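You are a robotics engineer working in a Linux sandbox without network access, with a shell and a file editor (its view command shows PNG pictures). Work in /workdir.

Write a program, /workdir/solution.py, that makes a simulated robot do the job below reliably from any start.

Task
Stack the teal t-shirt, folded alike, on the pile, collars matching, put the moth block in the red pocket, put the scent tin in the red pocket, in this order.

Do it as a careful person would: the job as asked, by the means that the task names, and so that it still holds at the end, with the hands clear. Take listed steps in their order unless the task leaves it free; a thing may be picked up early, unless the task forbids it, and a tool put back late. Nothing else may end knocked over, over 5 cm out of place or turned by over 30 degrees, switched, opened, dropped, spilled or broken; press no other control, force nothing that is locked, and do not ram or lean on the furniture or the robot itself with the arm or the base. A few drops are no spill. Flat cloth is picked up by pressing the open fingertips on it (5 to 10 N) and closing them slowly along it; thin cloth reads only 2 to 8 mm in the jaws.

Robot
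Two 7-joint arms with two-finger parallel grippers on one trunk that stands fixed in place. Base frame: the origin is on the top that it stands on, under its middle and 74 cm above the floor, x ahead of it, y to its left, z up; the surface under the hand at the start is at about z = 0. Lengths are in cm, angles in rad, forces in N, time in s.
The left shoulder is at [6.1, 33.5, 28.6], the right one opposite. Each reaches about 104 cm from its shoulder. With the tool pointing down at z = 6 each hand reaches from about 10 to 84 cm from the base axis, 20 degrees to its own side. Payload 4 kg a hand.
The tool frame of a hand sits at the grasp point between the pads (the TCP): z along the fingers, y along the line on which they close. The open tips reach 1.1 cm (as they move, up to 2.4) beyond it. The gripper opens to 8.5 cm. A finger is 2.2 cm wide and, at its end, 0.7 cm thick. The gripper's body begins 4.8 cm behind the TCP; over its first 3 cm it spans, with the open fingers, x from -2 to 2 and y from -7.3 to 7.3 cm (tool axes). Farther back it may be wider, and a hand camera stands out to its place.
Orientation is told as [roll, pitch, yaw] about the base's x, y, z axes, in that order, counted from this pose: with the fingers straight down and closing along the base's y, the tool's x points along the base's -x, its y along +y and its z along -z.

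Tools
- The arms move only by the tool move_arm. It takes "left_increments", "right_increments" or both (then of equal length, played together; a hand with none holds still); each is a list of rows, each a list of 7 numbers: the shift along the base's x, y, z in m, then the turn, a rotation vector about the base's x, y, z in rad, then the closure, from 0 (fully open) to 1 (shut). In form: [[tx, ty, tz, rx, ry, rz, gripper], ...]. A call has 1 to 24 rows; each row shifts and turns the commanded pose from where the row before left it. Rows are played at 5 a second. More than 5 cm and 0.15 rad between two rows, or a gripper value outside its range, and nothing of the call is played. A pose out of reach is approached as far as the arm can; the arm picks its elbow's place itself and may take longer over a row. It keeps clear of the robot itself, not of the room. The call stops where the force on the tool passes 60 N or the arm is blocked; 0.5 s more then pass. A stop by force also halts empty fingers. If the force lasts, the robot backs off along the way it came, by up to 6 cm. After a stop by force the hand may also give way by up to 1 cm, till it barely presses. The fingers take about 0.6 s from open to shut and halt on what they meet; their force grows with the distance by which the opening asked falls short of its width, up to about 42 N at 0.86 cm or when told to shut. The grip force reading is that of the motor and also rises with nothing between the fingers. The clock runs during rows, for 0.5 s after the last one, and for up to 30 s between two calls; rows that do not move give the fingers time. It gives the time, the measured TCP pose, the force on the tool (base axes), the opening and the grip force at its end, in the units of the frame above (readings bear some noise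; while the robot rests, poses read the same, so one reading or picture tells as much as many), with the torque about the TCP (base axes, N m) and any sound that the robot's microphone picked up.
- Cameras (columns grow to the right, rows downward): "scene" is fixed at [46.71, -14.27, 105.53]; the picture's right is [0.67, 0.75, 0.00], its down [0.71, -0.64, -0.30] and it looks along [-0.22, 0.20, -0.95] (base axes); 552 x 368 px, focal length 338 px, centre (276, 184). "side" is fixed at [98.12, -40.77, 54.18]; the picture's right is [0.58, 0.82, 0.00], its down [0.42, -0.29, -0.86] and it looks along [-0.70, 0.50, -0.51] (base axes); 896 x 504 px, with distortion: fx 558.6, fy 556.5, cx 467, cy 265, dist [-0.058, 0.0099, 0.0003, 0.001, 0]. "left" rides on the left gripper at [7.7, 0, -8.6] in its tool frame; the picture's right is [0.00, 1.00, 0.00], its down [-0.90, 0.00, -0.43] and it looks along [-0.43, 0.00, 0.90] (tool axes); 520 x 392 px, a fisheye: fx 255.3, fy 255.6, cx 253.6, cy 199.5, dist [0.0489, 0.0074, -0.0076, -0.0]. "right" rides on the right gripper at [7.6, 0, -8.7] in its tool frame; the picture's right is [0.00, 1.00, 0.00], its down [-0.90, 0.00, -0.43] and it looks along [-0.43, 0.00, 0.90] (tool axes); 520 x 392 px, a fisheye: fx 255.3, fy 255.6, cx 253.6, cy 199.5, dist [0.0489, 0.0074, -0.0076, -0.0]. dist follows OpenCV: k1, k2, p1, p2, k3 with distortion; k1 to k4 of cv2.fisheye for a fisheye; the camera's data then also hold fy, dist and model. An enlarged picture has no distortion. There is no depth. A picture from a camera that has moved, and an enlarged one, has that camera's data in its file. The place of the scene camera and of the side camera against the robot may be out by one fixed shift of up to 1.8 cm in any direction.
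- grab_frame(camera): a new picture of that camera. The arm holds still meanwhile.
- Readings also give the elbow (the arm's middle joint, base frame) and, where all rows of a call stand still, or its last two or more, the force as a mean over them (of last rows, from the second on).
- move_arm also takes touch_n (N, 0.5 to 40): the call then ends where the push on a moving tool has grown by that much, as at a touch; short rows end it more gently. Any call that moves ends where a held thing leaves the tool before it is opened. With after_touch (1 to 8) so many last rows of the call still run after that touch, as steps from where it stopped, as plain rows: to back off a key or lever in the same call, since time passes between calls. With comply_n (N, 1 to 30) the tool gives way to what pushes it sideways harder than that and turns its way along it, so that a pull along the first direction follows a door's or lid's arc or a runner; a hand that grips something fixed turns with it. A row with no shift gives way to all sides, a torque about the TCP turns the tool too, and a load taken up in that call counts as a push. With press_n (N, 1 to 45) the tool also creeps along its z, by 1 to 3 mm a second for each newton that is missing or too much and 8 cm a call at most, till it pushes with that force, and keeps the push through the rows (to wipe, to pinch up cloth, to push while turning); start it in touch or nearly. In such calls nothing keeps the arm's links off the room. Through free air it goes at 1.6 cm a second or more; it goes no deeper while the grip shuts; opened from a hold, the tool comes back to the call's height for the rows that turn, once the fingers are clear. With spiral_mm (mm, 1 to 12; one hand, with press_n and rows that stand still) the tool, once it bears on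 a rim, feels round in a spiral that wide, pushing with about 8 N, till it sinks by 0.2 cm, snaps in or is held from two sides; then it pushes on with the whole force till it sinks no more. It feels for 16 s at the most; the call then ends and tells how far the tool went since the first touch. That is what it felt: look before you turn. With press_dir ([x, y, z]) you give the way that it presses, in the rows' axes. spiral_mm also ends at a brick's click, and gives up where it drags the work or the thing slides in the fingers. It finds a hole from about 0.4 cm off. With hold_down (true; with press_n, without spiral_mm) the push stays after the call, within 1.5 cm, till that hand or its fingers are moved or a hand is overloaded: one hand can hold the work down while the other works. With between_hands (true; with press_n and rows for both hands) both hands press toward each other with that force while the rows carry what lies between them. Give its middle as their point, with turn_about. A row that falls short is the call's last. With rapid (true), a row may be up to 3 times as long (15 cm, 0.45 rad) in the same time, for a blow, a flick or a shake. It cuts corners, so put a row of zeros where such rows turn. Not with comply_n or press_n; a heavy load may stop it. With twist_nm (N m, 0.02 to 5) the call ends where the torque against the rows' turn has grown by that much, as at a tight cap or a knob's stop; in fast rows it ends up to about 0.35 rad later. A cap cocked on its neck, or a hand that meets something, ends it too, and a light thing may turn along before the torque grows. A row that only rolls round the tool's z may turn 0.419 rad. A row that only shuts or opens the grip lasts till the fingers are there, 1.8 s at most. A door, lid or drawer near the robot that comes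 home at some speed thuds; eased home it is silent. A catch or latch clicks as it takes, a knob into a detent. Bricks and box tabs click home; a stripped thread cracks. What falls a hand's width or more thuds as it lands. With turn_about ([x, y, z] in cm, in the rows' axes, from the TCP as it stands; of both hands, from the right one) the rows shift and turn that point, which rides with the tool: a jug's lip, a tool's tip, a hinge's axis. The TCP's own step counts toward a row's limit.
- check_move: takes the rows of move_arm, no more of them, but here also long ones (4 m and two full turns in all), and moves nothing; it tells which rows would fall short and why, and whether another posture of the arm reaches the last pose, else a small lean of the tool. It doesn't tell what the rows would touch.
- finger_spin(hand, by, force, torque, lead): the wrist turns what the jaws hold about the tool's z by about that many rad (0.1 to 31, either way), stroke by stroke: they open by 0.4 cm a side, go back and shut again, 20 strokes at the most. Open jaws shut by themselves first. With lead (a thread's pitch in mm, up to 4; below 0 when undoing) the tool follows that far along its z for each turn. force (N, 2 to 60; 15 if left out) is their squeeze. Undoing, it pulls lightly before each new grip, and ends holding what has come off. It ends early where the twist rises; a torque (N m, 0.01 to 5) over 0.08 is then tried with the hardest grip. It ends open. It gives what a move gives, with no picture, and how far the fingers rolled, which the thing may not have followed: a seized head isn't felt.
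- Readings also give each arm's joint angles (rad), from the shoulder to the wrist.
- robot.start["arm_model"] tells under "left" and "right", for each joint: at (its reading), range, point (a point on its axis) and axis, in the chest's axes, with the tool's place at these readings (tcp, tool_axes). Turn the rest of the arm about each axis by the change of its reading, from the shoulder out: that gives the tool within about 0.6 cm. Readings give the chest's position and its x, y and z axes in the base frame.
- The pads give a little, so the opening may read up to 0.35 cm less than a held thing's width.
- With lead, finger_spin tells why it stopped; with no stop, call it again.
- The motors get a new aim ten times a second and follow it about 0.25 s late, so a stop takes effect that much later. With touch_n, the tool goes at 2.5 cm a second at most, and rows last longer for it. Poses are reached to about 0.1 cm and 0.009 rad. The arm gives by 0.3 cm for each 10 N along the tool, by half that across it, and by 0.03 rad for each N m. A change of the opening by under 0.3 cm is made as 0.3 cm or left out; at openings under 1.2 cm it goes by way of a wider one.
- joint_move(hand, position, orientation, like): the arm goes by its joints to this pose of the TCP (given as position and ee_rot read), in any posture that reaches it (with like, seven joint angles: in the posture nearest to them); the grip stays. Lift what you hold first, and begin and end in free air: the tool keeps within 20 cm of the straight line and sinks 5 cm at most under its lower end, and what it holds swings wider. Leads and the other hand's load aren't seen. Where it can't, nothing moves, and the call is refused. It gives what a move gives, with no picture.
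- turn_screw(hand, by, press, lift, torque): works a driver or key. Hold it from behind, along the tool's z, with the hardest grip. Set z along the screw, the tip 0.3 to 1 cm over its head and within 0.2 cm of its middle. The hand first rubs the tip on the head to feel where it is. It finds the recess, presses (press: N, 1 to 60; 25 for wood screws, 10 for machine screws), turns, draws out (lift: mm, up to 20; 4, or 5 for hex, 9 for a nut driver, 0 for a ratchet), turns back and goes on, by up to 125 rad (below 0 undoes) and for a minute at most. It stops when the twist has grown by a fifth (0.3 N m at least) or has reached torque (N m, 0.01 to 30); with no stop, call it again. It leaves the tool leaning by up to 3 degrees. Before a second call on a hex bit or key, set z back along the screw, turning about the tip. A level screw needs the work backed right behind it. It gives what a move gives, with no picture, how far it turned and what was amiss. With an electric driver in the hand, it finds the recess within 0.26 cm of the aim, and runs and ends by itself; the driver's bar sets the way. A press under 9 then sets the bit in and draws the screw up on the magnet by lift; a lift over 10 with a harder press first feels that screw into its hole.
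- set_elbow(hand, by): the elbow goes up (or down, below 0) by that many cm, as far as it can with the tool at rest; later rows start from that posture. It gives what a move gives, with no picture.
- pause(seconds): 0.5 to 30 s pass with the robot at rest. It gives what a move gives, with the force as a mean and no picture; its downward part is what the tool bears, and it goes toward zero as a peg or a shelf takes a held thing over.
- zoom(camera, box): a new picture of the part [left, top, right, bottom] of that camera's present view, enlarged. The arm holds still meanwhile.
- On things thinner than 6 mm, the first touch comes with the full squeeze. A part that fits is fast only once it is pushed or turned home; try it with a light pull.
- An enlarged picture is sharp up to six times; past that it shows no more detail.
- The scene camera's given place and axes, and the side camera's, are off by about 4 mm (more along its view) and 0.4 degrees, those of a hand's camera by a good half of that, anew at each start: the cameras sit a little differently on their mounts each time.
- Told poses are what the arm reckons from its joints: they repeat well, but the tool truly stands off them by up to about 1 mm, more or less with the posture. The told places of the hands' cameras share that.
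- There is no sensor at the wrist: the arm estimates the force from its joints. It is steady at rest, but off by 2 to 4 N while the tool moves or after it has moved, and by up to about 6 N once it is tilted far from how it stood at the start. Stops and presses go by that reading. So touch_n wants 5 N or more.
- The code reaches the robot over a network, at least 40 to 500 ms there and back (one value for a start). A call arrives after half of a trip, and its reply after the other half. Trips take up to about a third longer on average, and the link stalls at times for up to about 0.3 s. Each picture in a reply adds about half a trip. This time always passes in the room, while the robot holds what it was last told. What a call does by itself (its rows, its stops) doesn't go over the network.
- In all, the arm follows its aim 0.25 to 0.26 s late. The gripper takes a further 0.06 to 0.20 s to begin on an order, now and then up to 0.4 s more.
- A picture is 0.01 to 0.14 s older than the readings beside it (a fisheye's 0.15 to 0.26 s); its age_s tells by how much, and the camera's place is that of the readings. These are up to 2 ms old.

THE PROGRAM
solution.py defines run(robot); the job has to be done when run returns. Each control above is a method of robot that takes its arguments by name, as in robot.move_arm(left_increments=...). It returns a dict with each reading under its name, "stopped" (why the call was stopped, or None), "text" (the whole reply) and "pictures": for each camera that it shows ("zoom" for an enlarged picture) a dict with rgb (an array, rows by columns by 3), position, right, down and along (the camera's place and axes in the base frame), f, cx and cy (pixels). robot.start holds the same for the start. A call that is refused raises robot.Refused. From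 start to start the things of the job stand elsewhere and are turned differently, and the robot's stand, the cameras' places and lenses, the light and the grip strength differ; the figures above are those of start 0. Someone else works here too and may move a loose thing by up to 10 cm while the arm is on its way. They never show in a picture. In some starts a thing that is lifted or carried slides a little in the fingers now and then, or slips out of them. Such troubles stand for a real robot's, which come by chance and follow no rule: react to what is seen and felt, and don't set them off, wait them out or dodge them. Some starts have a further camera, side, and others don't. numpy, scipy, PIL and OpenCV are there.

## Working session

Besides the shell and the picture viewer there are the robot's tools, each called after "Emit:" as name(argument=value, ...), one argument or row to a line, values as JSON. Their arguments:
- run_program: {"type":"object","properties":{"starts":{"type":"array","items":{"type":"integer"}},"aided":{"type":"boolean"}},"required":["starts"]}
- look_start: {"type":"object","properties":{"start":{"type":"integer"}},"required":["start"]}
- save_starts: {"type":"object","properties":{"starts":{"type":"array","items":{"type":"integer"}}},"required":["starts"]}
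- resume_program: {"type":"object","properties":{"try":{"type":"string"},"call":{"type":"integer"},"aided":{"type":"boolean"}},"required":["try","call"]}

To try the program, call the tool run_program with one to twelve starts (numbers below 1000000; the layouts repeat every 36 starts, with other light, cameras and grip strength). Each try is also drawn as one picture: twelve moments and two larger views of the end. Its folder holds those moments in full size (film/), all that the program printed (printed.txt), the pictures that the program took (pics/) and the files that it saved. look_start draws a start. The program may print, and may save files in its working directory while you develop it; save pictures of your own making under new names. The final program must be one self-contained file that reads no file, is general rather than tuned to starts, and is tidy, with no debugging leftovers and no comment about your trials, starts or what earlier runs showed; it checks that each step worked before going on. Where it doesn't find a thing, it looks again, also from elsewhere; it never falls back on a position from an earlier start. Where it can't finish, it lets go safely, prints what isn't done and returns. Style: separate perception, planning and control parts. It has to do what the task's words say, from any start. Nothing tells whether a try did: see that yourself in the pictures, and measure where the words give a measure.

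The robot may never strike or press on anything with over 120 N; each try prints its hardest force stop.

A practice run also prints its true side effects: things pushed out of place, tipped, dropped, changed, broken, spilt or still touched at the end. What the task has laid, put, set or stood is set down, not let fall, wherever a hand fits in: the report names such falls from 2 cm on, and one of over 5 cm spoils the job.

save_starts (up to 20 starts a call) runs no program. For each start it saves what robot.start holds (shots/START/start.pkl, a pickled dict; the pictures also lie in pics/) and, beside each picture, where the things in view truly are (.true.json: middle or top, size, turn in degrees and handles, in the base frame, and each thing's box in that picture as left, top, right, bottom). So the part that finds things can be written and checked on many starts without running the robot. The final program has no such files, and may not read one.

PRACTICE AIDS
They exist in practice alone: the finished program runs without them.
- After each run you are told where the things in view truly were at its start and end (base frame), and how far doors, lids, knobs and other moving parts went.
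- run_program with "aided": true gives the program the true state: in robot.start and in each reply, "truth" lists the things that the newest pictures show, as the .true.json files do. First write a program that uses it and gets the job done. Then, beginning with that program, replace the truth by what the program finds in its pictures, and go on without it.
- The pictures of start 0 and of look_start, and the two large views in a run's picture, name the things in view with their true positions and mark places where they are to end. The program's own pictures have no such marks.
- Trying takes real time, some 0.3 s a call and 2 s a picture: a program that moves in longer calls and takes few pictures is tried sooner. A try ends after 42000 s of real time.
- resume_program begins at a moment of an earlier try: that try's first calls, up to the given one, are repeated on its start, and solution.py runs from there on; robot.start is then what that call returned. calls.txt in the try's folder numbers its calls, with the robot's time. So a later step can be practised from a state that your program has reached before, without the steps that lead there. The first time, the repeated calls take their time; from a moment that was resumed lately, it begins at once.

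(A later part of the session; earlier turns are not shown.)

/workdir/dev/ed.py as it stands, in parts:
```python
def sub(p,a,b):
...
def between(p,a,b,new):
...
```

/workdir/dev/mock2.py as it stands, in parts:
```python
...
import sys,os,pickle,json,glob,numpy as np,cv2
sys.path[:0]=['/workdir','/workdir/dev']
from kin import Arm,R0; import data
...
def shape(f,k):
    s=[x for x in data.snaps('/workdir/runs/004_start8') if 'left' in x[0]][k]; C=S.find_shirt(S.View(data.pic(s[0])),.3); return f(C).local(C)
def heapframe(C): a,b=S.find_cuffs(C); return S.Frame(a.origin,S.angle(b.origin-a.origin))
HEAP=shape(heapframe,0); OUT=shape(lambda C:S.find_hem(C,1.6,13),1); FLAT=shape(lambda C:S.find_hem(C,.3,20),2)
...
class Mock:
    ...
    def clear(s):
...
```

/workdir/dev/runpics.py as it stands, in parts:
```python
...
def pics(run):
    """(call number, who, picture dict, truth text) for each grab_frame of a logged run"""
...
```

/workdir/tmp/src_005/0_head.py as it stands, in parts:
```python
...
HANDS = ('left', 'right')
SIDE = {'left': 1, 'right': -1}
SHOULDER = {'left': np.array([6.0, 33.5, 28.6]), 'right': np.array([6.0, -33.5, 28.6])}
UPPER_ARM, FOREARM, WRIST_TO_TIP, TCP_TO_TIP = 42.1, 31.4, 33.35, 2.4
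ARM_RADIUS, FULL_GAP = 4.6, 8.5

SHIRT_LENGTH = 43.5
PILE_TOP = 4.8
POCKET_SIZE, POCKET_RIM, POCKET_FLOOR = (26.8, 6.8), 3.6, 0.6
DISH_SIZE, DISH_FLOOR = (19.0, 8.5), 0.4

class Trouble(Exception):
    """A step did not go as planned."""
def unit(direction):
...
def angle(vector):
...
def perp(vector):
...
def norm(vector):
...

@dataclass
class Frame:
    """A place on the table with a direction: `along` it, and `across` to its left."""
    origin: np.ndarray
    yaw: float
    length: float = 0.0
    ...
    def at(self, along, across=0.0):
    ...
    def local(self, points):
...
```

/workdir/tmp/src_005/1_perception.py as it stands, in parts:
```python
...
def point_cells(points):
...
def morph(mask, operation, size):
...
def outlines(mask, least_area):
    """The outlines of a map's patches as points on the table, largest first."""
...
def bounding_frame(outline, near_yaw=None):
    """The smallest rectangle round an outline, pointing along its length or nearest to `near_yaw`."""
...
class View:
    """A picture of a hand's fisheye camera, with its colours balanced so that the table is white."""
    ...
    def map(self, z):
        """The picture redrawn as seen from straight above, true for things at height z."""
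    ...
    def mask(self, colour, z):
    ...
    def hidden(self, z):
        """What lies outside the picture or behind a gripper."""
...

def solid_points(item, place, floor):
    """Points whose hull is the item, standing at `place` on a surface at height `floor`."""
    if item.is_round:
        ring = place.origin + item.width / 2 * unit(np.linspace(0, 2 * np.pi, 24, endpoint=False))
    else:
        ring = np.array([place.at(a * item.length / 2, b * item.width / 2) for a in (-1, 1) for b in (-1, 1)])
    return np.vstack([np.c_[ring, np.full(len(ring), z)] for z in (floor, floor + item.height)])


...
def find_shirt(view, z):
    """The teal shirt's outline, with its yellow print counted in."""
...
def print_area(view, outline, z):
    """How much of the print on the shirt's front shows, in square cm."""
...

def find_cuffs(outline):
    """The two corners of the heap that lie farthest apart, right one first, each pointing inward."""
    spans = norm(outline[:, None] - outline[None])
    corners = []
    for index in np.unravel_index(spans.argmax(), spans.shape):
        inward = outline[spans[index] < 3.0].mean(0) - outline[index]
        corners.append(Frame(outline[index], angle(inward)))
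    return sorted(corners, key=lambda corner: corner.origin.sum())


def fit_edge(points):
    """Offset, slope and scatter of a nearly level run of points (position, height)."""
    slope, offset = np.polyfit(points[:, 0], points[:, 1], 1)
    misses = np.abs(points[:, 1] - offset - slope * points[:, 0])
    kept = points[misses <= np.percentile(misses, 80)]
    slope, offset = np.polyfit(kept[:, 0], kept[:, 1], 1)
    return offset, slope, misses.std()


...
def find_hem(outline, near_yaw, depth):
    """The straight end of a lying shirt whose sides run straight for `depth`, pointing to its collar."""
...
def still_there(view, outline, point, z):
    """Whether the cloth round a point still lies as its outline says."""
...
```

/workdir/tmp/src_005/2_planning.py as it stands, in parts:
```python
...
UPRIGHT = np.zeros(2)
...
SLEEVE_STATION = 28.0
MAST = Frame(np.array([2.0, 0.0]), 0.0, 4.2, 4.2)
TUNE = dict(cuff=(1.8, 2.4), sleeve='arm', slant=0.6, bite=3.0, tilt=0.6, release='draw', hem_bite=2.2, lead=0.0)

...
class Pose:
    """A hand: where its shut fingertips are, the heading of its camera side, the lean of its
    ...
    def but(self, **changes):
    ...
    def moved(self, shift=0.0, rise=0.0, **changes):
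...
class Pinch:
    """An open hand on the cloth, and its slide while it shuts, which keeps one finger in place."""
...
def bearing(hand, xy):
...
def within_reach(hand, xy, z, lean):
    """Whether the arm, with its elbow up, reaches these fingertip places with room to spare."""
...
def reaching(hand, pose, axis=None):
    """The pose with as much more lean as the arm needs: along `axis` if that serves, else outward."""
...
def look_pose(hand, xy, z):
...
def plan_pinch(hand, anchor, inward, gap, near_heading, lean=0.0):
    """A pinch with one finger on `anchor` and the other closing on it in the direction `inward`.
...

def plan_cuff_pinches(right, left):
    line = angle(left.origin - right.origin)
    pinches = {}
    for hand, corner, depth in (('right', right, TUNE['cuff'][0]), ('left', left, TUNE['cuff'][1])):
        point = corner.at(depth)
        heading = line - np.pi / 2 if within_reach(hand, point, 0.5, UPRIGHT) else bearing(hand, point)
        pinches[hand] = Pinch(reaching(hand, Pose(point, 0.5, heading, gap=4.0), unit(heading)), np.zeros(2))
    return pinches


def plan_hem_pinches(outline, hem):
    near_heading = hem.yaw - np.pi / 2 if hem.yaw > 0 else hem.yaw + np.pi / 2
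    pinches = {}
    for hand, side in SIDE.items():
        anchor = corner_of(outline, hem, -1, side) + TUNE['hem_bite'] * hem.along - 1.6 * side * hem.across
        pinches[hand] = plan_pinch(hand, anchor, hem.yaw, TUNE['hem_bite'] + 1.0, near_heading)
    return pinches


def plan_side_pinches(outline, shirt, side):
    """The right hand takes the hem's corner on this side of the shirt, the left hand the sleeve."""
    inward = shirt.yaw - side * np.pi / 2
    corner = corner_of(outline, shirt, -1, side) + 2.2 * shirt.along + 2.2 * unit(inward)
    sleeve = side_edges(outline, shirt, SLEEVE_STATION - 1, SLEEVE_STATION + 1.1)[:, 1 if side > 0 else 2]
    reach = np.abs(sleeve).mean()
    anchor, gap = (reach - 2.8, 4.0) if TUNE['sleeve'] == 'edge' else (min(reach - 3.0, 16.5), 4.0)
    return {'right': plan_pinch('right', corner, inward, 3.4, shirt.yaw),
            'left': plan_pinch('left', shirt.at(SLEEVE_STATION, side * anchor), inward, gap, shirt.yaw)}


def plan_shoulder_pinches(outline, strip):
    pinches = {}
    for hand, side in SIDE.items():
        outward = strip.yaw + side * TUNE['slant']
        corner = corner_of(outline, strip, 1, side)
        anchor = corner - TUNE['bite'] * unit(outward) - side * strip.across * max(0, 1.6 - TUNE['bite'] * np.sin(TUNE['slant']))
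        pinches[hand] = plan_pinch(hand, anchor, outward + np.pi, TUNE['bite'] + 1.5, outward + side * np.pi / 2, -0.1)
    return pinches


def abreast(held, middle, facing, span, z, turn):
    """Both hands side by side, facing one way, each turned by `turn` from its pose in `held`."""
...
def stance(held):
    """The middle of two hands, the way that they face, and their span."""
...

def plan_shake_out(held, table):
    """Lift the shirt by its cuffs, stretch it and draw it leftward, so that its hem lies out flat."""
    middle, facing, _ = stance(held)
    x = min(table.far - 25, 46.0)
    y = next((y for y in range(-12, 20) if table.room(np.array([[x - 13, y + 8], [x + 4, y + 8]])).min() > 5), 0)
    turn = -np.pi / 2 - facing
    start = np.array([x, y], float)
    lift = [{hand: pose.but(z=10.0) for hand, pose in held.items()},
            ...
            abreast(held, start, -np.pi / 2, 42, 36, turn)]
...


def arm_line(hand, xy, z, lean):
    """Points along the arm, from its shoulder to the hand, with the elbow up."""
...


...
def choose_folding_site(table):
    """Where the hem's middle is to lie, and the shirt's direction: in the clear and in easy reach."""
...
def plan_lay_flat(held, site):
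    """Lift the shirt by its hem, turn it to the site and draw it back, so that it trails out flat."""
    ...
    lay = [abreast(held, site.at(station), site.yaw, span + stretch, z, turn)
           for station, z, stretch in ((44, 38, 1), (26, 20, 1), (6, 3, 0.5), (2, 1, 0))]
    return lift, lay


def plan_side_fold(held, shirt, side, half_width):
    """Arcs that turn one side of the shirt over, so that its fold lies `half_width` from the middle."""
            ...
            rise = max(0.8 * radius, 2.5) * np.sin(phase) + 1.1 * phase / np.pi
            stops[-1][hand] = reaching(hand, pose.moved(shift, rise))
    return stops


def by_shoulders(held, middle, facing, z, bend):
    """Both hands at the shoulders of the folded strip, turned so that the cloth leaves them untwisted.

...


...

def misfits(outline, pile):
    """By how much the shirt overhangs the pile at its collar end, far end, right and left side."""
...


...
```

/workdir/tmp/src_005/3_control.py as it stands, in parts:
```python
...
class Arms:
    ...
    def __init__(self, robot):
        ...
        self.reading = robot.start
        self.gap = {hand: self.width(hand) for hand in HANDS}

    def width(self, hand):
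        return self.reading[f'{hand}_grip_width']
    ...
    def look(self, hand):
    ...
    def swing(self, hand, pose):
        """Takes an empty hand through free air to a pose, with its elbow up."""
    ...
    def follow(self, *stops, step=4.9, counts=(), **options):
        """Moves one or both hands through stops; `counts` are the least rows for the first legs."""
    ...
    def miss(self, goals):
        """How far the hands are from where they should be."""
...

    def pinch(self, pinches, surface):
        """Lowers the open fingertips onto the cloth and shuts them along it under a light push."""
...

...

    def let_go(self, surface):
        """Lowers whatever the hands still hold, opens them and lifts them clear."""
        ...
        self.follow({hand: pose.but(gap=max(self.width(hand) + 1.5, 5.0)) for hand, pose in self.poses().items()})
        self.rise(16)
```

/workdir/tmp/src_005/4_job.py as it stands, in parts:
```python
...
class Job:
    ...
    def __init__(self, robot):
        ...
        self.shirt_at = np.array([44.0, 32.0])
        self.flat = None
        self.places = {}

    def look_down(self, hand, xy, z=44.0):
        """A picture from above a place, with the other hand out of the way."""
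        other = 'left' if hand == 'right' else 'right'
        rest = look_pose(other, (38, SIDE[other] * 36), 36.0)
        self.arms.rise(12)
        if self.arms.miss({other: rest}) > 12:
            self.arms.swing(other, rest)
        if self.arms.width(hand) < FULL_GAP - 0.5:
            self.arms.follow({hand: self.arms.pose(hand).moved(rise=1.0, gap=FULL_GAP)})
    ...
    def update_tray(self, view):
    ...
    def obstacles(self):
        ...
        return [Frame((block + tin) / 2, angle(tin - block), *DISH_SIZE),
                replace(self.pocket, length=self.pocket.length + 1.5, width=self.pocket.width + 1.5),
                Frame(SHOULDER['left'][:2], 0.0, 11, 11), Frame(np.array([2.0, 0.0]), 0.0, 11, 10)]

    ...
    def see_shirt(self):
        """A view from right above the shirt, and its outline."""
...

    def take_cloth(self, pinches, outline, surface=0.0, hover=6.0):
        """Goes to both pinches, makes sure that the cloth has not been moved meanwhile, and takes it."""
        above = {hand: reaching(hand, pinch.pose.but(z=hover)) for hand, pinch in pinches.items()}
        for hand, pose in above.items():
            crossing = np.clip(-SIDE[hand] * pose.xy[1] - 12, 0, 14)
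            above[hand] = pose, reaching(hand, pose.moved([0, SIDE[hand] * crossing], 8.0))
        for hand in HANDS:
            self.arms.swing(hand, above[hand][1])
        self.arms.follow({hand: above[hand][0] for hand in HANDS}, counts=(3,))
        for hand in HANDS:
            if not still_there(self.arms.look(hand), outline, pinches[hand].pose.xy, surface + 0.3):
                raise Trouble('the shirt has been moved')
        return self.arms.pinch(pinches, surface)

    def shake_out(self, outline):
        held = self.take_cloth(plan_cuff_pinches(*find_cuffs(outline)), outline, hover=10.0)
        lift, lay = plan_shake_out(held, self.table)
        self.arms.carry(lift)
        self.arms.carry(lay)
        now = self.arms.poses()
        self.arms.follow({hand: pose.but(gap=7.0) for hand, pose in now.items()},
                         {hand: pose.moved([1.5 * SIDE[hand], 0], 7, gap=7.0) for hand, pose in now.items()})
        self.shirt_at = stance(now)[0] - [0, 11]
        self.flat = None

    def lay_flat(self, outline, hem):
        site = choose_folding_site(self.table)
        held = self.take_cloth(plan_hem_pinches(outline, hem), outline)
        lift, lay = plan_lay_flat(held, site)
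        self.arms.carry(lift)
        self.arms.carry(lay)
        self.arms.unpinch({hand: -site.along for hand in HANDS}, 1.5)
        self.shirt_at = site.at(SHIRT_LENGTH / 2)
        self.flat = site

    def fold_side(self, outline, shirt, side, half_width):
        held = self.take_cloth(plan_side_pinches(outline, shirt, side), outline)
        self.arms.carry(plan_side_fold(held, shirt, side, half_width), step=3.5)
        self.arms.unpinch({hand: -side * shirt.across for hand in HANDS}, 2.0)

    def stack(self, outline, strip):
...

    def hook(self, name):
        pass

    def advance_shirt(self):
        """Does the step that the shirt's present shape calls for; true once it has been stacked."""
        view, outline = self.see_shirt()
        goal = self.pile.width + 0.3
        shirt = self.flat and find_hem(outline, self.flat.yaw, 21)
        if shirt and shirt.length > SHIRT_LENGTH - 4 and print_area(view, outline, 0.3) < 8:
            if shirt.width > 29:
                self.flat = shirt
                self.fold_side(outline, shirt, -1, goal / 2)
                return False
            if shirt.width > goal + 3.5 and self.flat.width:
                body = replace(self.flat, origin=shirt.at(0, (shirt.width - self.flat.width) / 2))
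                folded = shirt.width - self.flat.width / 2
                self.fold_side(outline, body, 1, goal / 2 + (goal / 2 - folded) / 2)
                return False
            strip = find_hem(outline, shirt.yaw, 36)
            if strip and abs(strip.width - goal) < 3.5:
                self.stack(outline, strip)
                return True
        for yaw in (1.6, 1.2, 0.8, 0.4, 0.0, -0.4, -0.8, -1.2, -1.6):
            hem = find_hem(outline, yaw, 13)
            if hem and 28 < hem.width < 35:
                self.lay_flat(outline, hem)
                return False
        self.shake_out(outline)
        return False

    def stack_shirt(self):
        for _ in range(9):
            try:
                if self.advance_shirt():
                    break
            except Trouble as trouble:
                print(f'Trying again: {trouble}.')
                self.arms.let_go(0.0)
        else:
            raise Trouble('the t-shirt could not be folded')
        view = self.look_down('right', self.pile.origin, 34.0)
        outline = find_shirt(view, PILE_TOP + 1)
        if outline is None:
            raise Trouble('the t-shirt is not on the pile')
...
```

```bash
cd /workdir; python3 - <<'E'
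import cv2,numpy as np
ims=[]
for s in (0,1,2,3,4,5,7,9,13,14,17,19):
    row=[]
    for k in (1,2):
        im=cv2.imread(f'runs/005_start{s}/shirt{k}.png'); im=im[60:400,330:760] if k==2 else im[120:400,450:760]
        im=cv2.resize(im,(int(im.shape[1]*240/im.shape[0]),240)); cv2.putText(im,f'{s}/{k}',(3,18),0,.6,(0,0,255),2); row.append(im)
    ims.append(np.hstack(row))
cv2.imwrite('tmp/m2.png',np.vstack([np.hstack(ims[i:i+3]) for i in range(0,12,3)]))
E
```

```text
(no output)
```

View /workdir/tmp/m2.png

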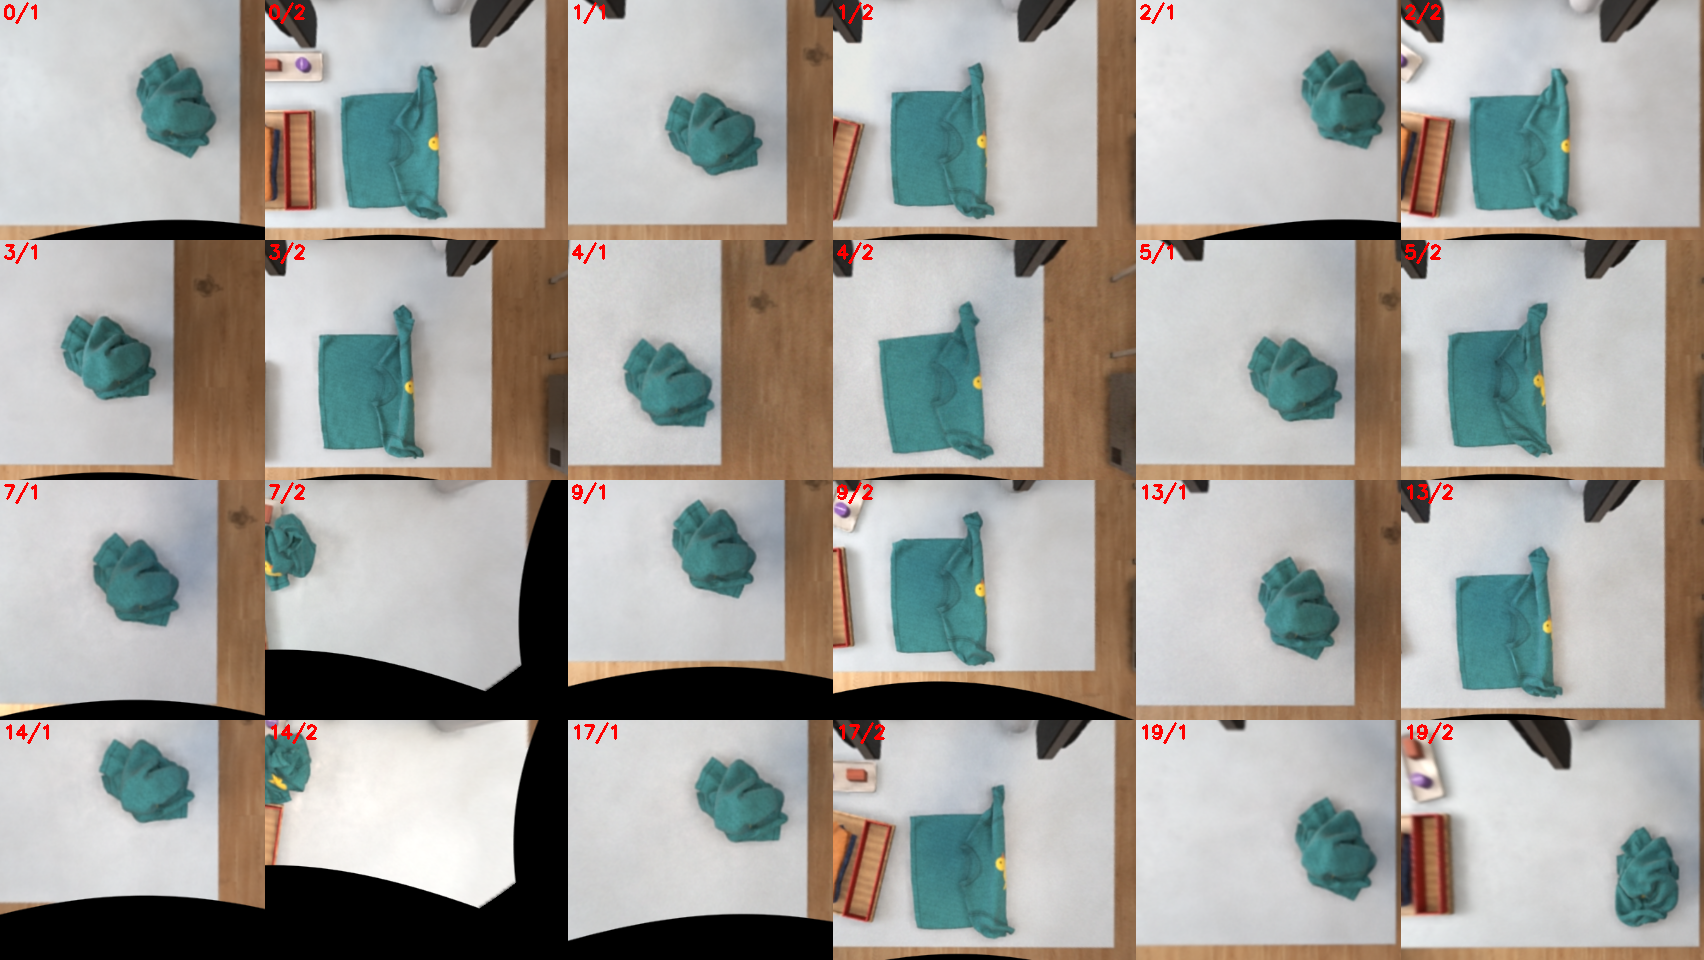

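```bash
cd /workdir; for s in 0 1 2 3 4 5 9 13 17; do grep "^  pile" runs/005_start$s/log.txt | head -1 | sed -E 's/np.float64//g; s/Frame\(origin=array//g; s/([0-9]\.[0-9]{2})[0-9]+/\1/g' | cut -c1-260; done; python3 montage.py tmp/m1.png 3 420 runs/005_start{0,2,17}/hanging_right.png; python3 - <<'E'
import cv2
im=cv2.imread('/workdir/tmp/m1.png'); cv2.imwrite('/workdir/tmp/m1.png',im[:320])
E
cat montage.py
```

```text
  pile ([ 50.84 , -32.62]), yaw=(-0.25), length=(21.21), width=(17.72)) ([ 51.98, -31.45]), yaw=(-0.34), length=(20.46), width=(16.96)) None
  pile ([ 52.29, -24.95]), yaw=(-0.16), length=(21.38), width=(17.66)) None None
  pile ([ 55.39 , -37.59]), yaw=(-0.01), length=(21.20), width=(17.6)) ([ 56.        , -37.69]), yaw=(0.0), length=(20.40), width=(17.80)) None
  pile ([ 52.79, -45.91]), yaw=(-0.16), length=(21.64), width=(18.01)) None None
  pile ([ 53.01, -39.64]), yaw=(0.01), length=(21.31), width=(17.90)) None None
  pile ([ 41.99, -33.55 ]), yaw=(0.09), length=(21.63), width=(17.60)) None None
  pile ([ 49.73, -41.68]), yaw=(0.35), length=(21.51), width=(17.77)) None None
  pile ([ 46.45 , -23.29]), yaw=(-0.23), length=(21.32), width=(17.64)) ([ 47.46, -22.10]), yaw=(-0.33), length=(20.67), width=(16.35)) None
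import sys
from PIL import Image, ImageDraw
def montage(files,out,cols=4,w=None,labels=None):
    ims=[Image.open(f).convert('RGB') if isinstance(f,str) else Image.fromarray(f) for f in files]
    if w: ims=[i.resize((w,int(i.height*w/i.width))) for i in ims]
    W=max(i.width for i in ims);H=max(i.height for i in ims)
    rows=(len(ims)+cols-1)//cols
    M=Image.new('RGB',(W*cols,H*rows))
    for k,i in enumerate(ims):
        M.paste(i,((k%cols)*W,(k//cols)*H))
        t=labels[k] if labels else (files[k] if isinstance(files[k],str) else str(k))
        d=ImageDraw.Draw(M); d.rectangle([(k%cols)*W,(k//cols)*H,(k%cols)*W+6*len(t[-40:])+4,(k//cols)*H+12],fill='black'); d.text(((k%cols)*W+2,(k//cols)*H),t[-40:],fill='yellow')
    M.save(out)
if __name__=='__main__':
    montage(sys.argv[4:],sys.argv[1],int(sys.argv[2]),int(sys.argv[3]) or None)Traceback (most recent call last):
  File "/workdir/montage.py", line 15, in <module>
    montage(sys.argv[4:],sys.argv[1],int(sys.argv[2]),int(sys.argv[3]) or None)
    ~~~~~~~^^^^^^^^^^^^^^^^^^^^^^^^^^^^^^^^^^^^^^^^^^^^^^^^^^^^^^^^^^^^^^^^^^^^
  File "/workdir/montage.py", line 4, in montage
    ims=[Image.open(f).convert('RGB') if isinstance(f,str) else Image.fromarray(f) for f in files]
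         ~~~~~~~~~~^^^
    fp = builtins.open(filename, "rb")
FileNotFoundError: [Errno 2] No such file or directory: 'runs/005_start0/hanging_right.png'
```

View /workdir/tmp/m1.png

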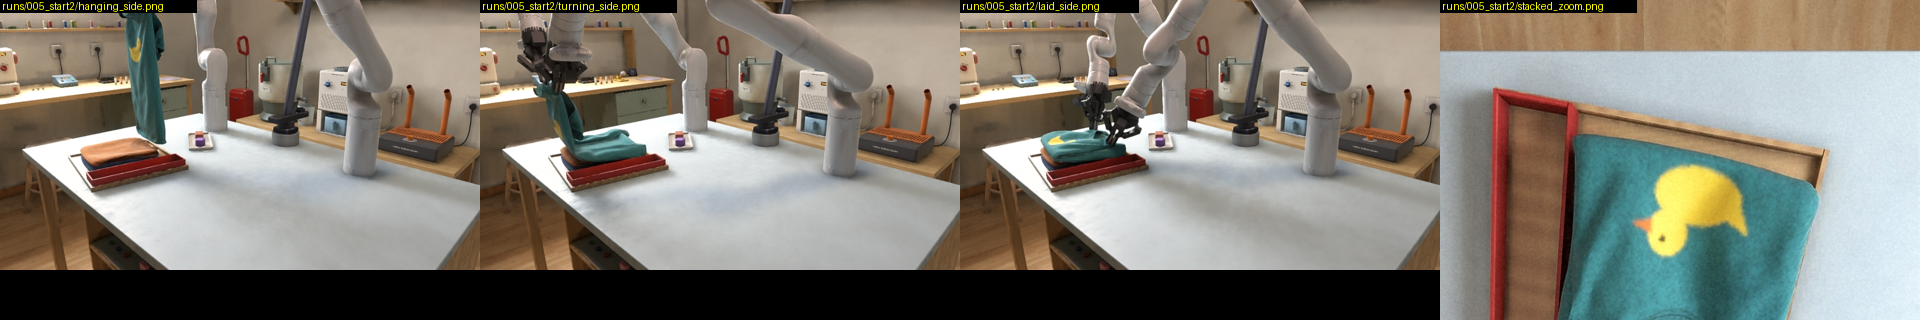

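```bash
cd /workdir; python3 montage.py tmp/m1.png 4 420 runs/005_start{2,17,13,9}/hanging_right.png
```

```text
(no output)
```

View /workdir/tmp/m1.png

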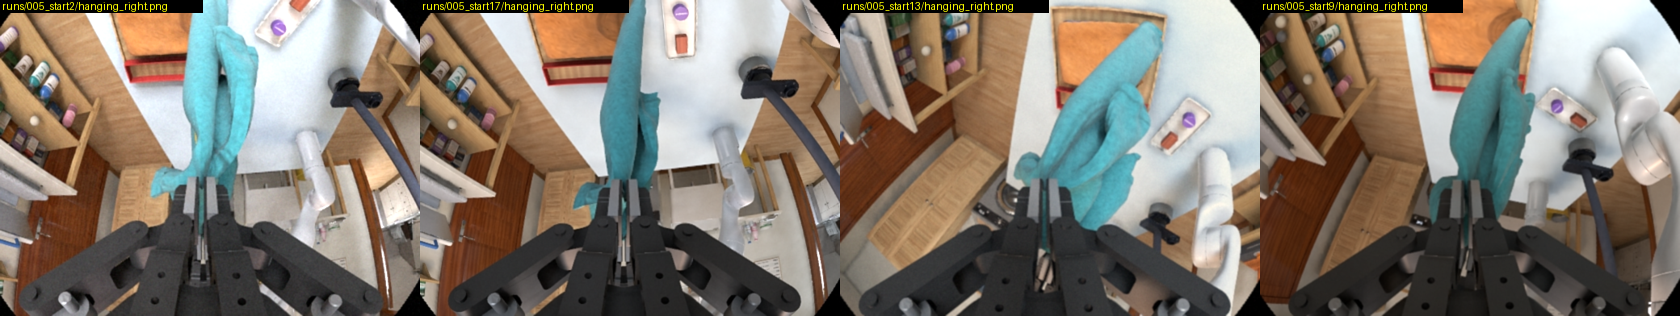

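```bash
cd /workdir; cat > tmp/e6.py <<'E'
import sys; sys.path.insert(0,'/workdir/dev')
from ed import sub, between
H,P,L,C,J=('src/0_head.py','src/1_perception.py','src/2_planning.py','src/3_control.py','src/4_job.py')

# ---------------- perception
between(P,'def find_cuffs(outline):','def fit_edge(points):','''def find_corners(outline, crosswise):
    """Two corners of the cloth, right one first, each pointing inward.

    They are the pair that lies farthest apart or, `crosswise`, the next corner and one of that pair."""
    spans = norm(outline[:, None] - outline[None])
    pair = np.unravel_index(spans.argmax(), spans.shape)
    if crosswise:
        third = np.argmax(spans[pair[0]] + spans[pair[1]])
        pair = third, max(pair, key=lambda index: spans[third, index])
    corners = [Frame(outline[index], angle(outline[spans[index] < 3.0].mean(0) - outline[index])) for index in pair]
    return sorted(corners, key=lambda corner: corner.origin.sum())


''')
sub(P,'''def solid_points(item, place, floor):''','''def find_pocket_by_end(view, near_yaw):
    """The pocket, from a view that shows no more than its far part."""
    for outline in outlines(morph(view.mask('red', POCKET_RIM), cv2.MORPH_CLOSE, 7.0), 60):
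        part = bounding_frame(outline, near_yaw)
        end = part.at(part.length / 2)
        if abs(part.width - POCKET_SIZE[1]) < 2 and not view.hidden(POCKET_RIM)[point_cells(end + part.along)]:
            return Frame(end - POCKET_SIZE[0] / 2 * part.along, part.yaw, *POCKET_SIZE)
    return None


def solid_points(item, place, floor):''')

# ---------------- planning
between(L,'TUNE = dict(','\n\n\n@dataclass\nclass Pose','''SLANT = 0.6
TUNE = dict(bite=2.2, tilt=0.45, release='draw', spread=1.2, goal=0.2, sleeve_turn=0.0, sleeve_sweep=2.0, trail=3.7,
            last_z=1.5, hem_sweep=3.0)''')
sub(L,"TUNE['slant']","SLANT")
between(L,'def plan_cuff_pinches','def plan_hem_pinches','''def plan_corner_pinches(right, left):
    """Pinches just inside two corners of a heap, closing along the line between them where the arms allow."""
    line = angle(left.origin - right.origin)
    pinches = {}
    for hand, corner, depth in (('right', right, 1.8), ('left', left, 2.2)):
        point = corner.at(depth)
        heading = line - np.pi / 2 if within_reach(hand, point, 0.5, UPRIGHT) else bearing(hand, point)
        pinches[hand] = plan_plain_pinch(hand, point, heading, corner.along)
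    return pinches


def plan_plain_pinch(hand, point, heading, inward):
    pose = reaching(hand, Pose(point - 0.3 * inward, 0.5, heading, gap=4.0), unit(heading))
    return Pinch(pose, 0.6 * inward)


def plan_single_pinch(outline, table):
    """One hand and its pinch near the cloth's edge, as clear of other things as can be."""
    offsets = outline - outline.mean(0)
    inward = -offsets / norm(offsets)[:, None]
    points = outline + 2.5 * inward
    best = np.argmax(np.minimum(table.room(points), 6) + 0.1 * norm(offsets))
    hand = 'left' if points[best, 1] > 0 else 'right'
    return {hand: plan_plain_pinch(hand, points[best], bearing(hand, points[best]), inward[best])}


''')
sub(L,"TUNE['hem_bite'] * hem.along","2.2 * hem.along"); sub(L,"TUNE['hem_bite'] + 1.0","3.2")
sub(L,'''    anchor, gap = (reach - 2.8, 4.0) if TUNE['sleeve'] == 'edge' else (min(reach - 3.0, 16.5), 4.0)
''','')
sub(L,"shirt.at(SLEEVE_STATION, side * anchor), inward, gap, shirt.yaw)","shirt.at(SLEEVE_STATION, side * (reach - 2.6)), inward, 3.8, shirt.yaw)")
between(L,"        anchor = corner - TUNE['bite'] * unit(outward)","    return pinches\n\n\ndef abreast",'''        anchor = corner - TUNE['bite'] * unit(outward) - 0.4 * side * strip.across
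        pinches[hand] = plan_pinch(hand, anchor, outward + np.pi, TUNE['bite'] + 1.5, outward + side * np.pi / 2, -0.1)
''')
between(L,'def plan_shake_out','def arm_line','''def choose_lane(table):
    """The right end of a clear lane across the table."""
    x = min(table.far - 25, 46.0)
    y = next((y for y in range(-12, 20) if table.room(np.array([[x - 13, y + 8], [x + 4, y + 8]])).min() > 5), 0)
    return np.array([x, y], float)


def plan_hoist(held, place, span, z):
    """Lift the shirt and hold it over a place, across the lane, with the left hand farther out."""
    middle, facing, width = stance(held)
    turn = -np.pi / 2 - facing
    return [{hand: reaching(hand, pose.but(z=10.0)) for hand, pose in held.items()},
            abreast(held, (middle + place) / 2, facing + 0.3 * turn, (width + span) / 2, z - 2, 0.3 * turn),
            abreast(held, place, -np.pi / 2, span, z, turn)]


def plan_drag(held, way):
    """Draw the hanging shirt along the lane, leftward (way 1) or rightward, while letting it down."""
    middle, facing, span = stance(held)
    stops = [abreast(held, middle + [0, 4 * way], facing, span, held['left'].z - 7, 0),
             abreast(held, middle + [0, 33 * way], facing, min(span - 1, 38), 3, 0)]
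    stops[-1]['right'] = reaching('right', stops[-1]['right'].but(lean=np.array([0, 0.35 * max(way, 0)])))
    return stops


def plan_trail(hand, held, lane):
    """Lift the shirt clear with one hand and trail it out along the lane, towards that hand's side."""
    first, last = [lane + [-6, 6], lane + [-6, 44]][::SIDE[hand]]
    stops = ((held.xy, 54), (first, 54), (0.9 * first + 0.1 * last, 43), (last, 2))
    return [{hand: reaching(hand, Pose(xy, z, bearing(hand, xy)))} for xy, z in stops]


''')
sub(L,"(6, 3, 0.5), (2, 1, 0))","(6, 3, 0.5), (2, 0.7, 0))")
sub(L,'''            stops[-1][hand] = reaching(hand, pose.moved(shift, rise))
''','''            turn = TUNE['sleeve_turn'] * (hand == 'left') * (1 - np.cos(phase)) / 2
            stops[-1][hand] = reaching(hand, pose.moved(shift, rise + 0.6 * turn, lean=pose.lean + turn * side * shirt.across))
''')
between(L,'def by_shoulders','def misfits','''def sweeping(hand, pose, way, sweep):
    """A release in which the hand opens towards the cloth's free edge and strokes the pinched tuck flat."""
    return [reaching(hand, pose.moved(way * shift, rise, gap=5.0))
            for shift, rise in ((2.3, 0), (2.3 + sweep, 0.3), (3.0 + sweep, 7))]


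def drawing(hand, pose, way):
    """A release in which the fingers open a little and are drawn off the cloth's edge."""
    return [pose.moved(way * shift, rise, gap=2.2) for shift, rise in ((0.5, 0.3), (4.5, 1.0), (6, 7))]


def by_shoulders(held, middle, facing, z, bend):
    """Both hands at the shoulders of the folded strip, turned so that the cloth leaves them untwisted.

    `bend` goes from -1 (the strip lies behind them) by 0 (it hangs) to 1 (it lies ahead)."""
    span = stance(held)[2] + 0.6 + (TUNE['spread'] - 0.6) * max(bend, 0)
    poses = {}
    for hand, side in SIDE.items():
        xy = middle + side * span / 2 * perp(unit(facing))
        heading = facing + side * (np.pi / 2 - bend * SLANT)
        hanging = SLANT * unit(facing - side * np.pi / 2)
        ahead = min(facing - 0.95, bearing(hand, xy)) if hand == 'left' else facing + 0.95
        lying = TUNE['tilt'] * unit(ahead) if bend > 0 else held[hand].lean
        poses[hand] = reaching(hand, Pose(xy, z, heading, hanging + abs(bend) * (lying - hanging)))
    return poses


def plan_strip_lift(held, strip):
    middle, facing, _ = stance(held)
    hang = strip.local(middle)[0]
    return [by_shoulders(held, middle - back * unit(facing), facing, z, bend)
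            for back, z, bend in ((2, 6, -0.7), (11, 20, -0.1), (20, hang + PILE_TOP + 3.5, 0))]


def plan_stacking(held, strip, pile):
    """Set the strip's hem on the pile's collar end, pay it out to the far edge and bring the collar back."""
    above_grip = strip.length - strip.local(stance(held)[0])[0]
    hang = strip.length - above_grip + 1.2
    size = pile.length + 1.1
    fold = size / 2 - 0.3
    hem = fold - (strip.length - size - 1)
    over_hem, grip = hem + TUNE['trail'], fold - size + above_grip
    turning = hang - (fold - hem) + 1.5
    stops = ((over_hem, hang + 2.3, 0), (over_hem + 0.5, hang - 0.2, 0), (over_hem + 6, hang - 4.2, 0),
             (fold + 1, turning, 0), (fold - 7, turning - 4.5, 0.3), (grip + 2.5, 5.0, 0.8), (grip, TUNE['last_z'], 1))
    return [by_shoulders(held, pile.at(station), pile.yaw, PILE_TOP + z, bend) for station, z, bend in stops]


''')

# ---------------- control
sub(C,'''        self.gap = {hand: self.width(hand) for hand in HANDS}
''','''        self.gap = {hand: self.width(hand) for hand in HANDS}
        self.pinched = {}
''')
between(C,'    def pinch(self, pinches, surface):','    def let_go(self, surface):','''    def holds_cloth(self, hand):
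        return self.gap[hand] == 0 and self.width(hand) > 0.08

    def pinch(self, pinches, surface):
        """Lowers the open fingertips onto the cloth and shuts them along it under a light push."""
        empty = pinches
        for attempt in range(3):
            down = {hand: pinch.pose.moved(0.3 * attempt * pinch.slide).but(
                z=surface + 0.7 + 1.1 * np.sin(norm(pinch.pose.lean))) for hand, pinch in empty.items()}
            if attempt:
                self.follow({hand: self.pose(hand).moved(rise=3.0) for hand in down},
                            {hand: pose.moved(rise=3.0) for hand, pose in down.items()})
            self.follow(down)
            if self.miss(down) > 1.2:
                raise Trouble('the hands did not get to the cloth')
            now = {hand: self.pose(hand) for hand in empty}
            shut = {hand: now[hand].moved(pinch.slide, gap=0.0) for hand, pinch in empty.items()}
            self.follow(now, shut, counts=(4, 5), press_n=7)
            self.pinched = {hand: self.pose(hand) for hand in pinches}
            empty = {hand: pinch for hand, pinch in pinches.items() if not self.holds_cloth(hand)}
            if not empty:
                return self.pinched
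        raise Trouble('the fingers caught no cloth')

    def carry(self, stops, **options):
        self.follow(*stops, **options)
        for hand in stops[0]:
            if not self.holds_cloth(hand):
                raise Trouble(f'the {hand} hand has lost the cloth')

    def stretch(self, limit):
        """Draws the hands apart in small steps till the cloth between them is taut."""
        pulls = []
        while len(pulls) < 2 or pulls[-1] < min(pulls) + 1.5 or pulls[-1] < 2.0:
            _, facing, span = stance(self.poses())
            if span > limit:
                return
            leftward = perp(unit(facing))
            self.carry([{hand: pose.moved(0.4 * SIDE[hand] * leftward) for hand, pose in self.poses().items()}])
            pulls.append(np.mean([-SIDE[hand] * (self.reading[f'{hand}_ft_force'][:2] @ leftward) for hand in HANDS]))

    def release(self, paths):
        self.follow(*(dict(zip(paths, poses)) for poses in zip(*paths.values())), counts=(3, 2))

''')
between(C,'    def let_go(self, surface):','        self.rise(16)','''    def let_go(self):
        """Lowers whatever the hands still hold, opens them and lifts them clear."""
        for hand in HANDS:
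            pose = self.pose(hand)
            if pose.gap < self.width(hand) - 0.08 and pose.z > 2.5:
                self.follow({hand: reaching(hand, pose.but(z=1.0))}, touch_n=10)
        self.follow({hand: pose.but(gap=min(max(self.width(hand) + 1.5, 5.0), FULL_GAP))
                     for hand, pose in self.poses().items()}, counts=(3,))
''')

# ---------------- job
sub(J,'''        self.flat = None
        self.places = {}
''','''        self.flat = None
        self.is_untouched, self.is_spread = True, False
        self.has_seemed_moved = False
        self.places = {}

    def park(self, hand, out=36):
        rest = look_pose(hand, (38, SIDE[hand] * out), 36.0)
        if self.arms.miss({hand: rest}) > 12:
            self.arms.swing(hand, rest)
''')
between(J,"        other = 'left' if hand == 'right' else 'right'","        if self.arms.width(hand) < FULL_GAP",'''        self.arms.rise(12)
        self.park(OTHER[hand])
''')
sub(H,"SIDE = {'left': 1, 'right': -1}\n","SIDE = {'left': 1, 'right': -1}\nOTHER = {'left': 'right', 'right': 'left'}\n")
sub(J,'''                replace(self.pocket, length=self.pocket.length + 1.5, width=self.pocket.width + 1.5),
''','''                Frame(self.pocket.at(0, -TRAY_SIZE[1] / 2 + POCKET_SIZE[1] / 2 + 0.75), self.pocket.yaw, *TRAY_SIZE),
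''')
sub(H,"DISH_SIZE, DISH_FLOOR","TRAY_SIZE = (28.3, 32.0)\nDISH_SIZE, DISH_FLOOR")
between(J,'    def take_cloth(self','    def hook(self, name):','''    def take_cloth(self, pinches, outline, surface=0.0, hover=6.0):
        """Goes to both pinches, makes sure that the cloth has not been moved meanwhile, and takes it."""
        above = {hand: reaching(hand, pinch.pose.but(z=hover)) for hand, pinch in pinches.items()}
        for hand, pose in above.items():
            crossing = np.clip(-SIDE[hand] * pose.xy[1] - 12, 0, 14)
            self.arms.swing(hand, reaching(hand, pose.moved([0, SIDE[hand] * crossing], 8.0)))
        self.arms.follow(above, counts=(3,))
        is_there = [still_there(self.arms.look(hand), outline, pinches[hand].pose.xy, surface + 0.3) for hand in HANDS]
        if not all(is_there) and not self.has_seemed_moved:
            self.has_seemed_moved = True
            raise Trouble('the shirt seems to have been moved')
        self.has_seemed_moved = False
        return self.arms.pinch(pinches, surface)

    def drop_at_end(self, hands):
        """Lets go of the shirt where it has been drawn to, and notes that it no longer lies as it did."""
        self.arms.release({hand: [self.arms.pose(hand).moved(rise=rise, gap=7.0) for rise in (0, 7)] for hand in hands})
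        self.shirt_at = choose_lane(self.table) + [0, 22]
        self.flat, self.is_untouched, self.is_spread = None, False, len(hands) == 2

    def shake_out(self, outline):
        """Hangs the shirt from two corners (in a heap that is untouched, its cuffs) and lays it along the lane."""
        right, left = find_corners(outline, self.is_spread)
        room = self.table.room(np.array([right.at(2), left.at(2)])).min()
        if norm(left.origin - right.origin) < 21 or room < 3.5:
            return self.fetch(outline)
        held = self.take_cloth(plan_corner_pinches(right, left), outline, hover=10.0)
        span, z = (CUFF_SPAN, 36) if self.is_untouched else (min(stance(held)[2], 44), 46)
        self.arms.carry(plan_hoist(held, choose_lane(self.table), span, z))
        if not self.is_untouched:
            self.arms.stretch(44)
        self.hook('hoisted')
        self.arms.carry(plan_drag(self.arms.poses(), 1))
        self.drop_at_end(HANDS)

    def fetch(self, outline):
        """Takes the shirt with one hand from where two have no room, feeling for how high it lies."""
        pinches = plan_single_pinch(outline, self.table)
        (hand, pinch), = pinches.items()
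        self.park(OTHER[hand], 56)
        self.arms.swing(hand, reaching(hand, pinch.pose.but(z=14.0)))
        self.arms.follow({hand: pinch.pose}, touch_n=8)
        self.arms.pinch(pinches, max(self.arms.pose(hand).z - 0.5, 0.0))
        self.trail_out(hand)

    def trail_out(self, hand):
        self.park(OTHER[hand], 56)
        self.arms.carry(plan_trail(hand, self.arms.pose(hand), choose_lane(self.table)))
        self.drop_at_end([hand])

    def turn_over(self, outline, hem):
        held = self.take_cloth(plan_hem_pinches(outline, hem), outline)
        self.arms.carry(plan_hoist(held, choose_lane(self.table) + [-3, 41], stance(held)[2] + 1, 46))
        self.arms.carry(plan_drag(self.arms.poses(), -1))
        self.drop_at_end(HANDS)

    def lay_flat(self, outline, hem):
        site = choose_folding_site(self.table)
        held = self.take_cloth(plan_hem_pinches(outline, hem), outline)
        lift, lay = plan_lay_flat(held, site)
        self.arms.carry(lift)
        self.hook('hem up')
        self.arms.carry(lay)
        self.arms.release({hand: sweeping(hand, pose, -site.along, TUNE['hem_sweep']) for hand, pose in self.arms.poses().items()})
        self.shirt_at = site.at(SHIRT_LENGTH / 2)
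        self.flat = site

    def fold_side(self, outline, shirt, side, half_width):
        held = self.take_cloth(plan_side_pinches(outline, shirt, side), outline)
        self.arms.carry(plan_side_fold(held, shirt, side, half_width), step=3.5)
        now, way = self.arms.poses(), -side * shirt.across
        self.arms.release({'right': sweeping('right', now['right'], way, 2.0),
                           'left': drawing('left', now['left'], way) if TUNE['sleeve_turn'] else sweeping('left', now['left'], way, TUNE['sleeve_sweep'])})

    def stack(self, outline, strip):
        self.hook('strip')
        self.update_tray(self.look_down('right', self.pile.at(0, 4), 38.0))
        held = self.take_cloth(plan_shoulder_pinches(outline, strip), outline, surface=0.4)
        lift = plan_strip_lift(held, strip)
        self.arms.carry(lift[:1], step=4.0)
        self.arms.carry(lift[1:], step=4.0)
        over_pile = plan_stacking(held, strip, self.pile)[0]
        self.arms.carry([over_pile, over_pile], step=4.0, counts=(1, 4))
        self.hook('hanging')
        self.follow_pocket(find_pocket_by_end(self.arms.look('right'), self.pocket.yaw))
        stops = plan_stacking(held, strip, self.pile)
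        self.arms.carry(stops[:4], step=3.0)
        self.hook('turning')
        self.arms.carry(stops[4:], step=3.0)
        self.hook('laid')
        now = self.arms.poses()
        ways = {hand: -unit(self.pile.yaw - side * SLANT) for hand, side in SIDE.items()}
        self.arms.release({hand: sweeping(hand, now[hand], ways[hand], 2.5) if TUNE['release'] == 'sweep'
                           else drawing(hand, now[hand], ways[hand]) for hand in HANDS})

    def follow_pocket(self, pocket):
        """If the pocket has plainly been moved, the pile on the same tray has gone with it."""
        if pocket and 2.5 < norm(pocket.origin - self.pocket.origin) < 14:
            self.pile = replace(self.pile, origin=pocket.at(*self.pocket.local(self.pile.origin)), yaw=pocket.yaw)
            self.pocket = pocket

    def put_shirt_down(self):
        """After a mishap: puts the cloth back where it was taken if that is near, else trails it out."""
        arms = self.arms
        holding = [hand for hand in HANDS if arms.holds_cloth(hand)]
        if holding and arms.miss({hand: arms.pinched[hand] for hand in holding}) < 20:
            arms.follow({hand: arms.pinched[hand].moved(rise=0.5) for hand in holding})
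        elif len(holding) == 1:
            self.trail_out(holding[0])
        arms.let_go()

''')
sub(H,"SHIRT_LENGTH = 43.5\n","SHIRT_LENGTH, CUFF_SPAN = 43.5, 40.3\n")
between(J,'    def advance_shirt(self):',"        view = self.look_down('right', self.pile.origin, 34.0)",'''    def advance_shirt(self):
        """Does the step that the shirt's present shape calls for; true once it has been stacked."""
        view, outline = self.see_shirt()
        goal = self.pile.width + TUNE['goal']
        shirt = self.flat and find_hem(outline, self.flat.yaw, 21)
        if shirt and shirt.length > SHIRT_LENGTH - 4:
            if shirt.width > 29 and print_area(view, outline, 0.3) > 15:
                self.turn_over(outline, shirt)
                return False
            if shirt.width > 29:
                self.flat = shirt
                self.fold_side(outline, shirt, -1, goal / 2)
                return False
            if shirt.width > goal + 3.5 and self.flat.width:
                body = replace(self.flat, origin=shirt.at(0, (shirt.width - self.flat.width) / 2))
                folded = shirt.width - self.flat.width / 2
                self.fold_side(outline, body, 1, goal / 2 + (goal / 2 - folded) / 2)
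                return False
            strip = find_hem(outline, shirt.yaw, 36)
            if strip and abs(strip.width - goal) < 3.5:
                self.stack(outline, strip)
                return True
        for yaw in (1.6, 1.2, 0.8, 0.4, 0.0, -0.4, -0.8, -1.2, -1.6):
            hem = find_hem(outline, yaw, 13)
            if hem and 28 < hem.width < 35:
                self.lay_flat(outline, hem)
                return False
        self.shake_out(outline)
        return False

    def stack_shirt(self):
        is_in_trouble = False
        for _ in range(20):
            try:
                if is_in_trouble:
                    self.put_shirt_down()
                    is_in_trouble = False
                if self.advance_shirt():
                    break
            except Trouble as trouble:
                print(f'Trying again: {trouble}.')
                is_in_trouble = True
        else:
            raise Trouble('the t-shirt could not be folded')
''')
sub(J,'let_go(0.0)','let_go()')
E
python3 tmp/e6.py; sed -i 's/S.find_cuffs(C)/S.find_corners(C,False)/' dev/mock2.py; cat > tmp/t.py <<'E'
import sys; sys.path[:0]=['/workdir','/workdir/dev']
import numpy as np,cv2,json,glob,re,data,runpics
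import solution as S
for s in (1,2,3,4,5,9,13,17,0):
    run=f'/workdir/runs/005_start{s}'
    log=open(run+'/log.txt').read()
    for n,who,f,line in runpics.pics(run):
        if '_hook' in who and 'right' in f and 'zoom' not in f:
            v=S.View(data.pic(f)); 
            if v.origin[2]>52:
                m=re.search(r'pile Frame\(origin=array\(\[ *([-\d.]+) *, *([-\d.]+) *\]\), yaw=np.float64\(([-\d.e]+)',log); pile=S.Frame(np.array([float(m[1]),float(m[2])]),float(m[3]))
                p=S.find_pocket_by_end(v,pile.yaw); print(s,'hang',p and (pile.local(p.origin).round(1),round(p.yaw-pile.yaw,2)))
            else:
                o=S.find_shirt(v,5.8); m=v.map(5.8); r,g,b=np.moveaxis(m,-1,0); ins=np.zeros(r.shape,np.uint8); cv2.fillPoly(ins,[np.stack(S.point_cells(o)[::-1],-1).astype(np.int32)],1)
                y=(ins>0)&(r>1.5*b)&(g>1.5*b); print(s,'print',S.print_area(v,o,5.8),y.sum()/25,np.median(m[y],0).round(2))
E
python3 dev/build.py final; python3 tmp/t.py
```

```text
1 print 0.0 0.0 [nan nan nan]
1 print 0.0 0.0 [nan nan nan]
2 print 0.0 0.0 [nan nan nan]
2 print 0.0 0.0 [nan nan nan]
3 hang (array([-0.2, 13.9]), np.float64(0.02))
3 print 0.0 0.0 [nan nan nan]
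4 hang (array([-1.1, 14.7]), np.float64(0.0))
4 print 0.0 0.0 [nan nan nan]
5 hang (array([-1.1, 14.8]), np.float64(0.01))
5 print 0.0 0.0 [nan nan nan]
9 print 0.0 0.0 [nan nan nan]
9 print 0.0 0.0 [nan nan nan]
13 hang None
13 print 0.0 0.0 [nan nan nan]
17 print 0.0 0.0 [nan nan nan]
17 print 0.0 0.0 [nan nan nan]
numpy/_core/fromnumeric.py:3860: RuntimeWarning: Mean of empty slice.
  return _methods._mean(a, axis=axis, dtype=dtype,
numpy/_core/_methods.py:136: RuntimeWarning: invalid value encountered in divide
  ret = um.true_divide(
```

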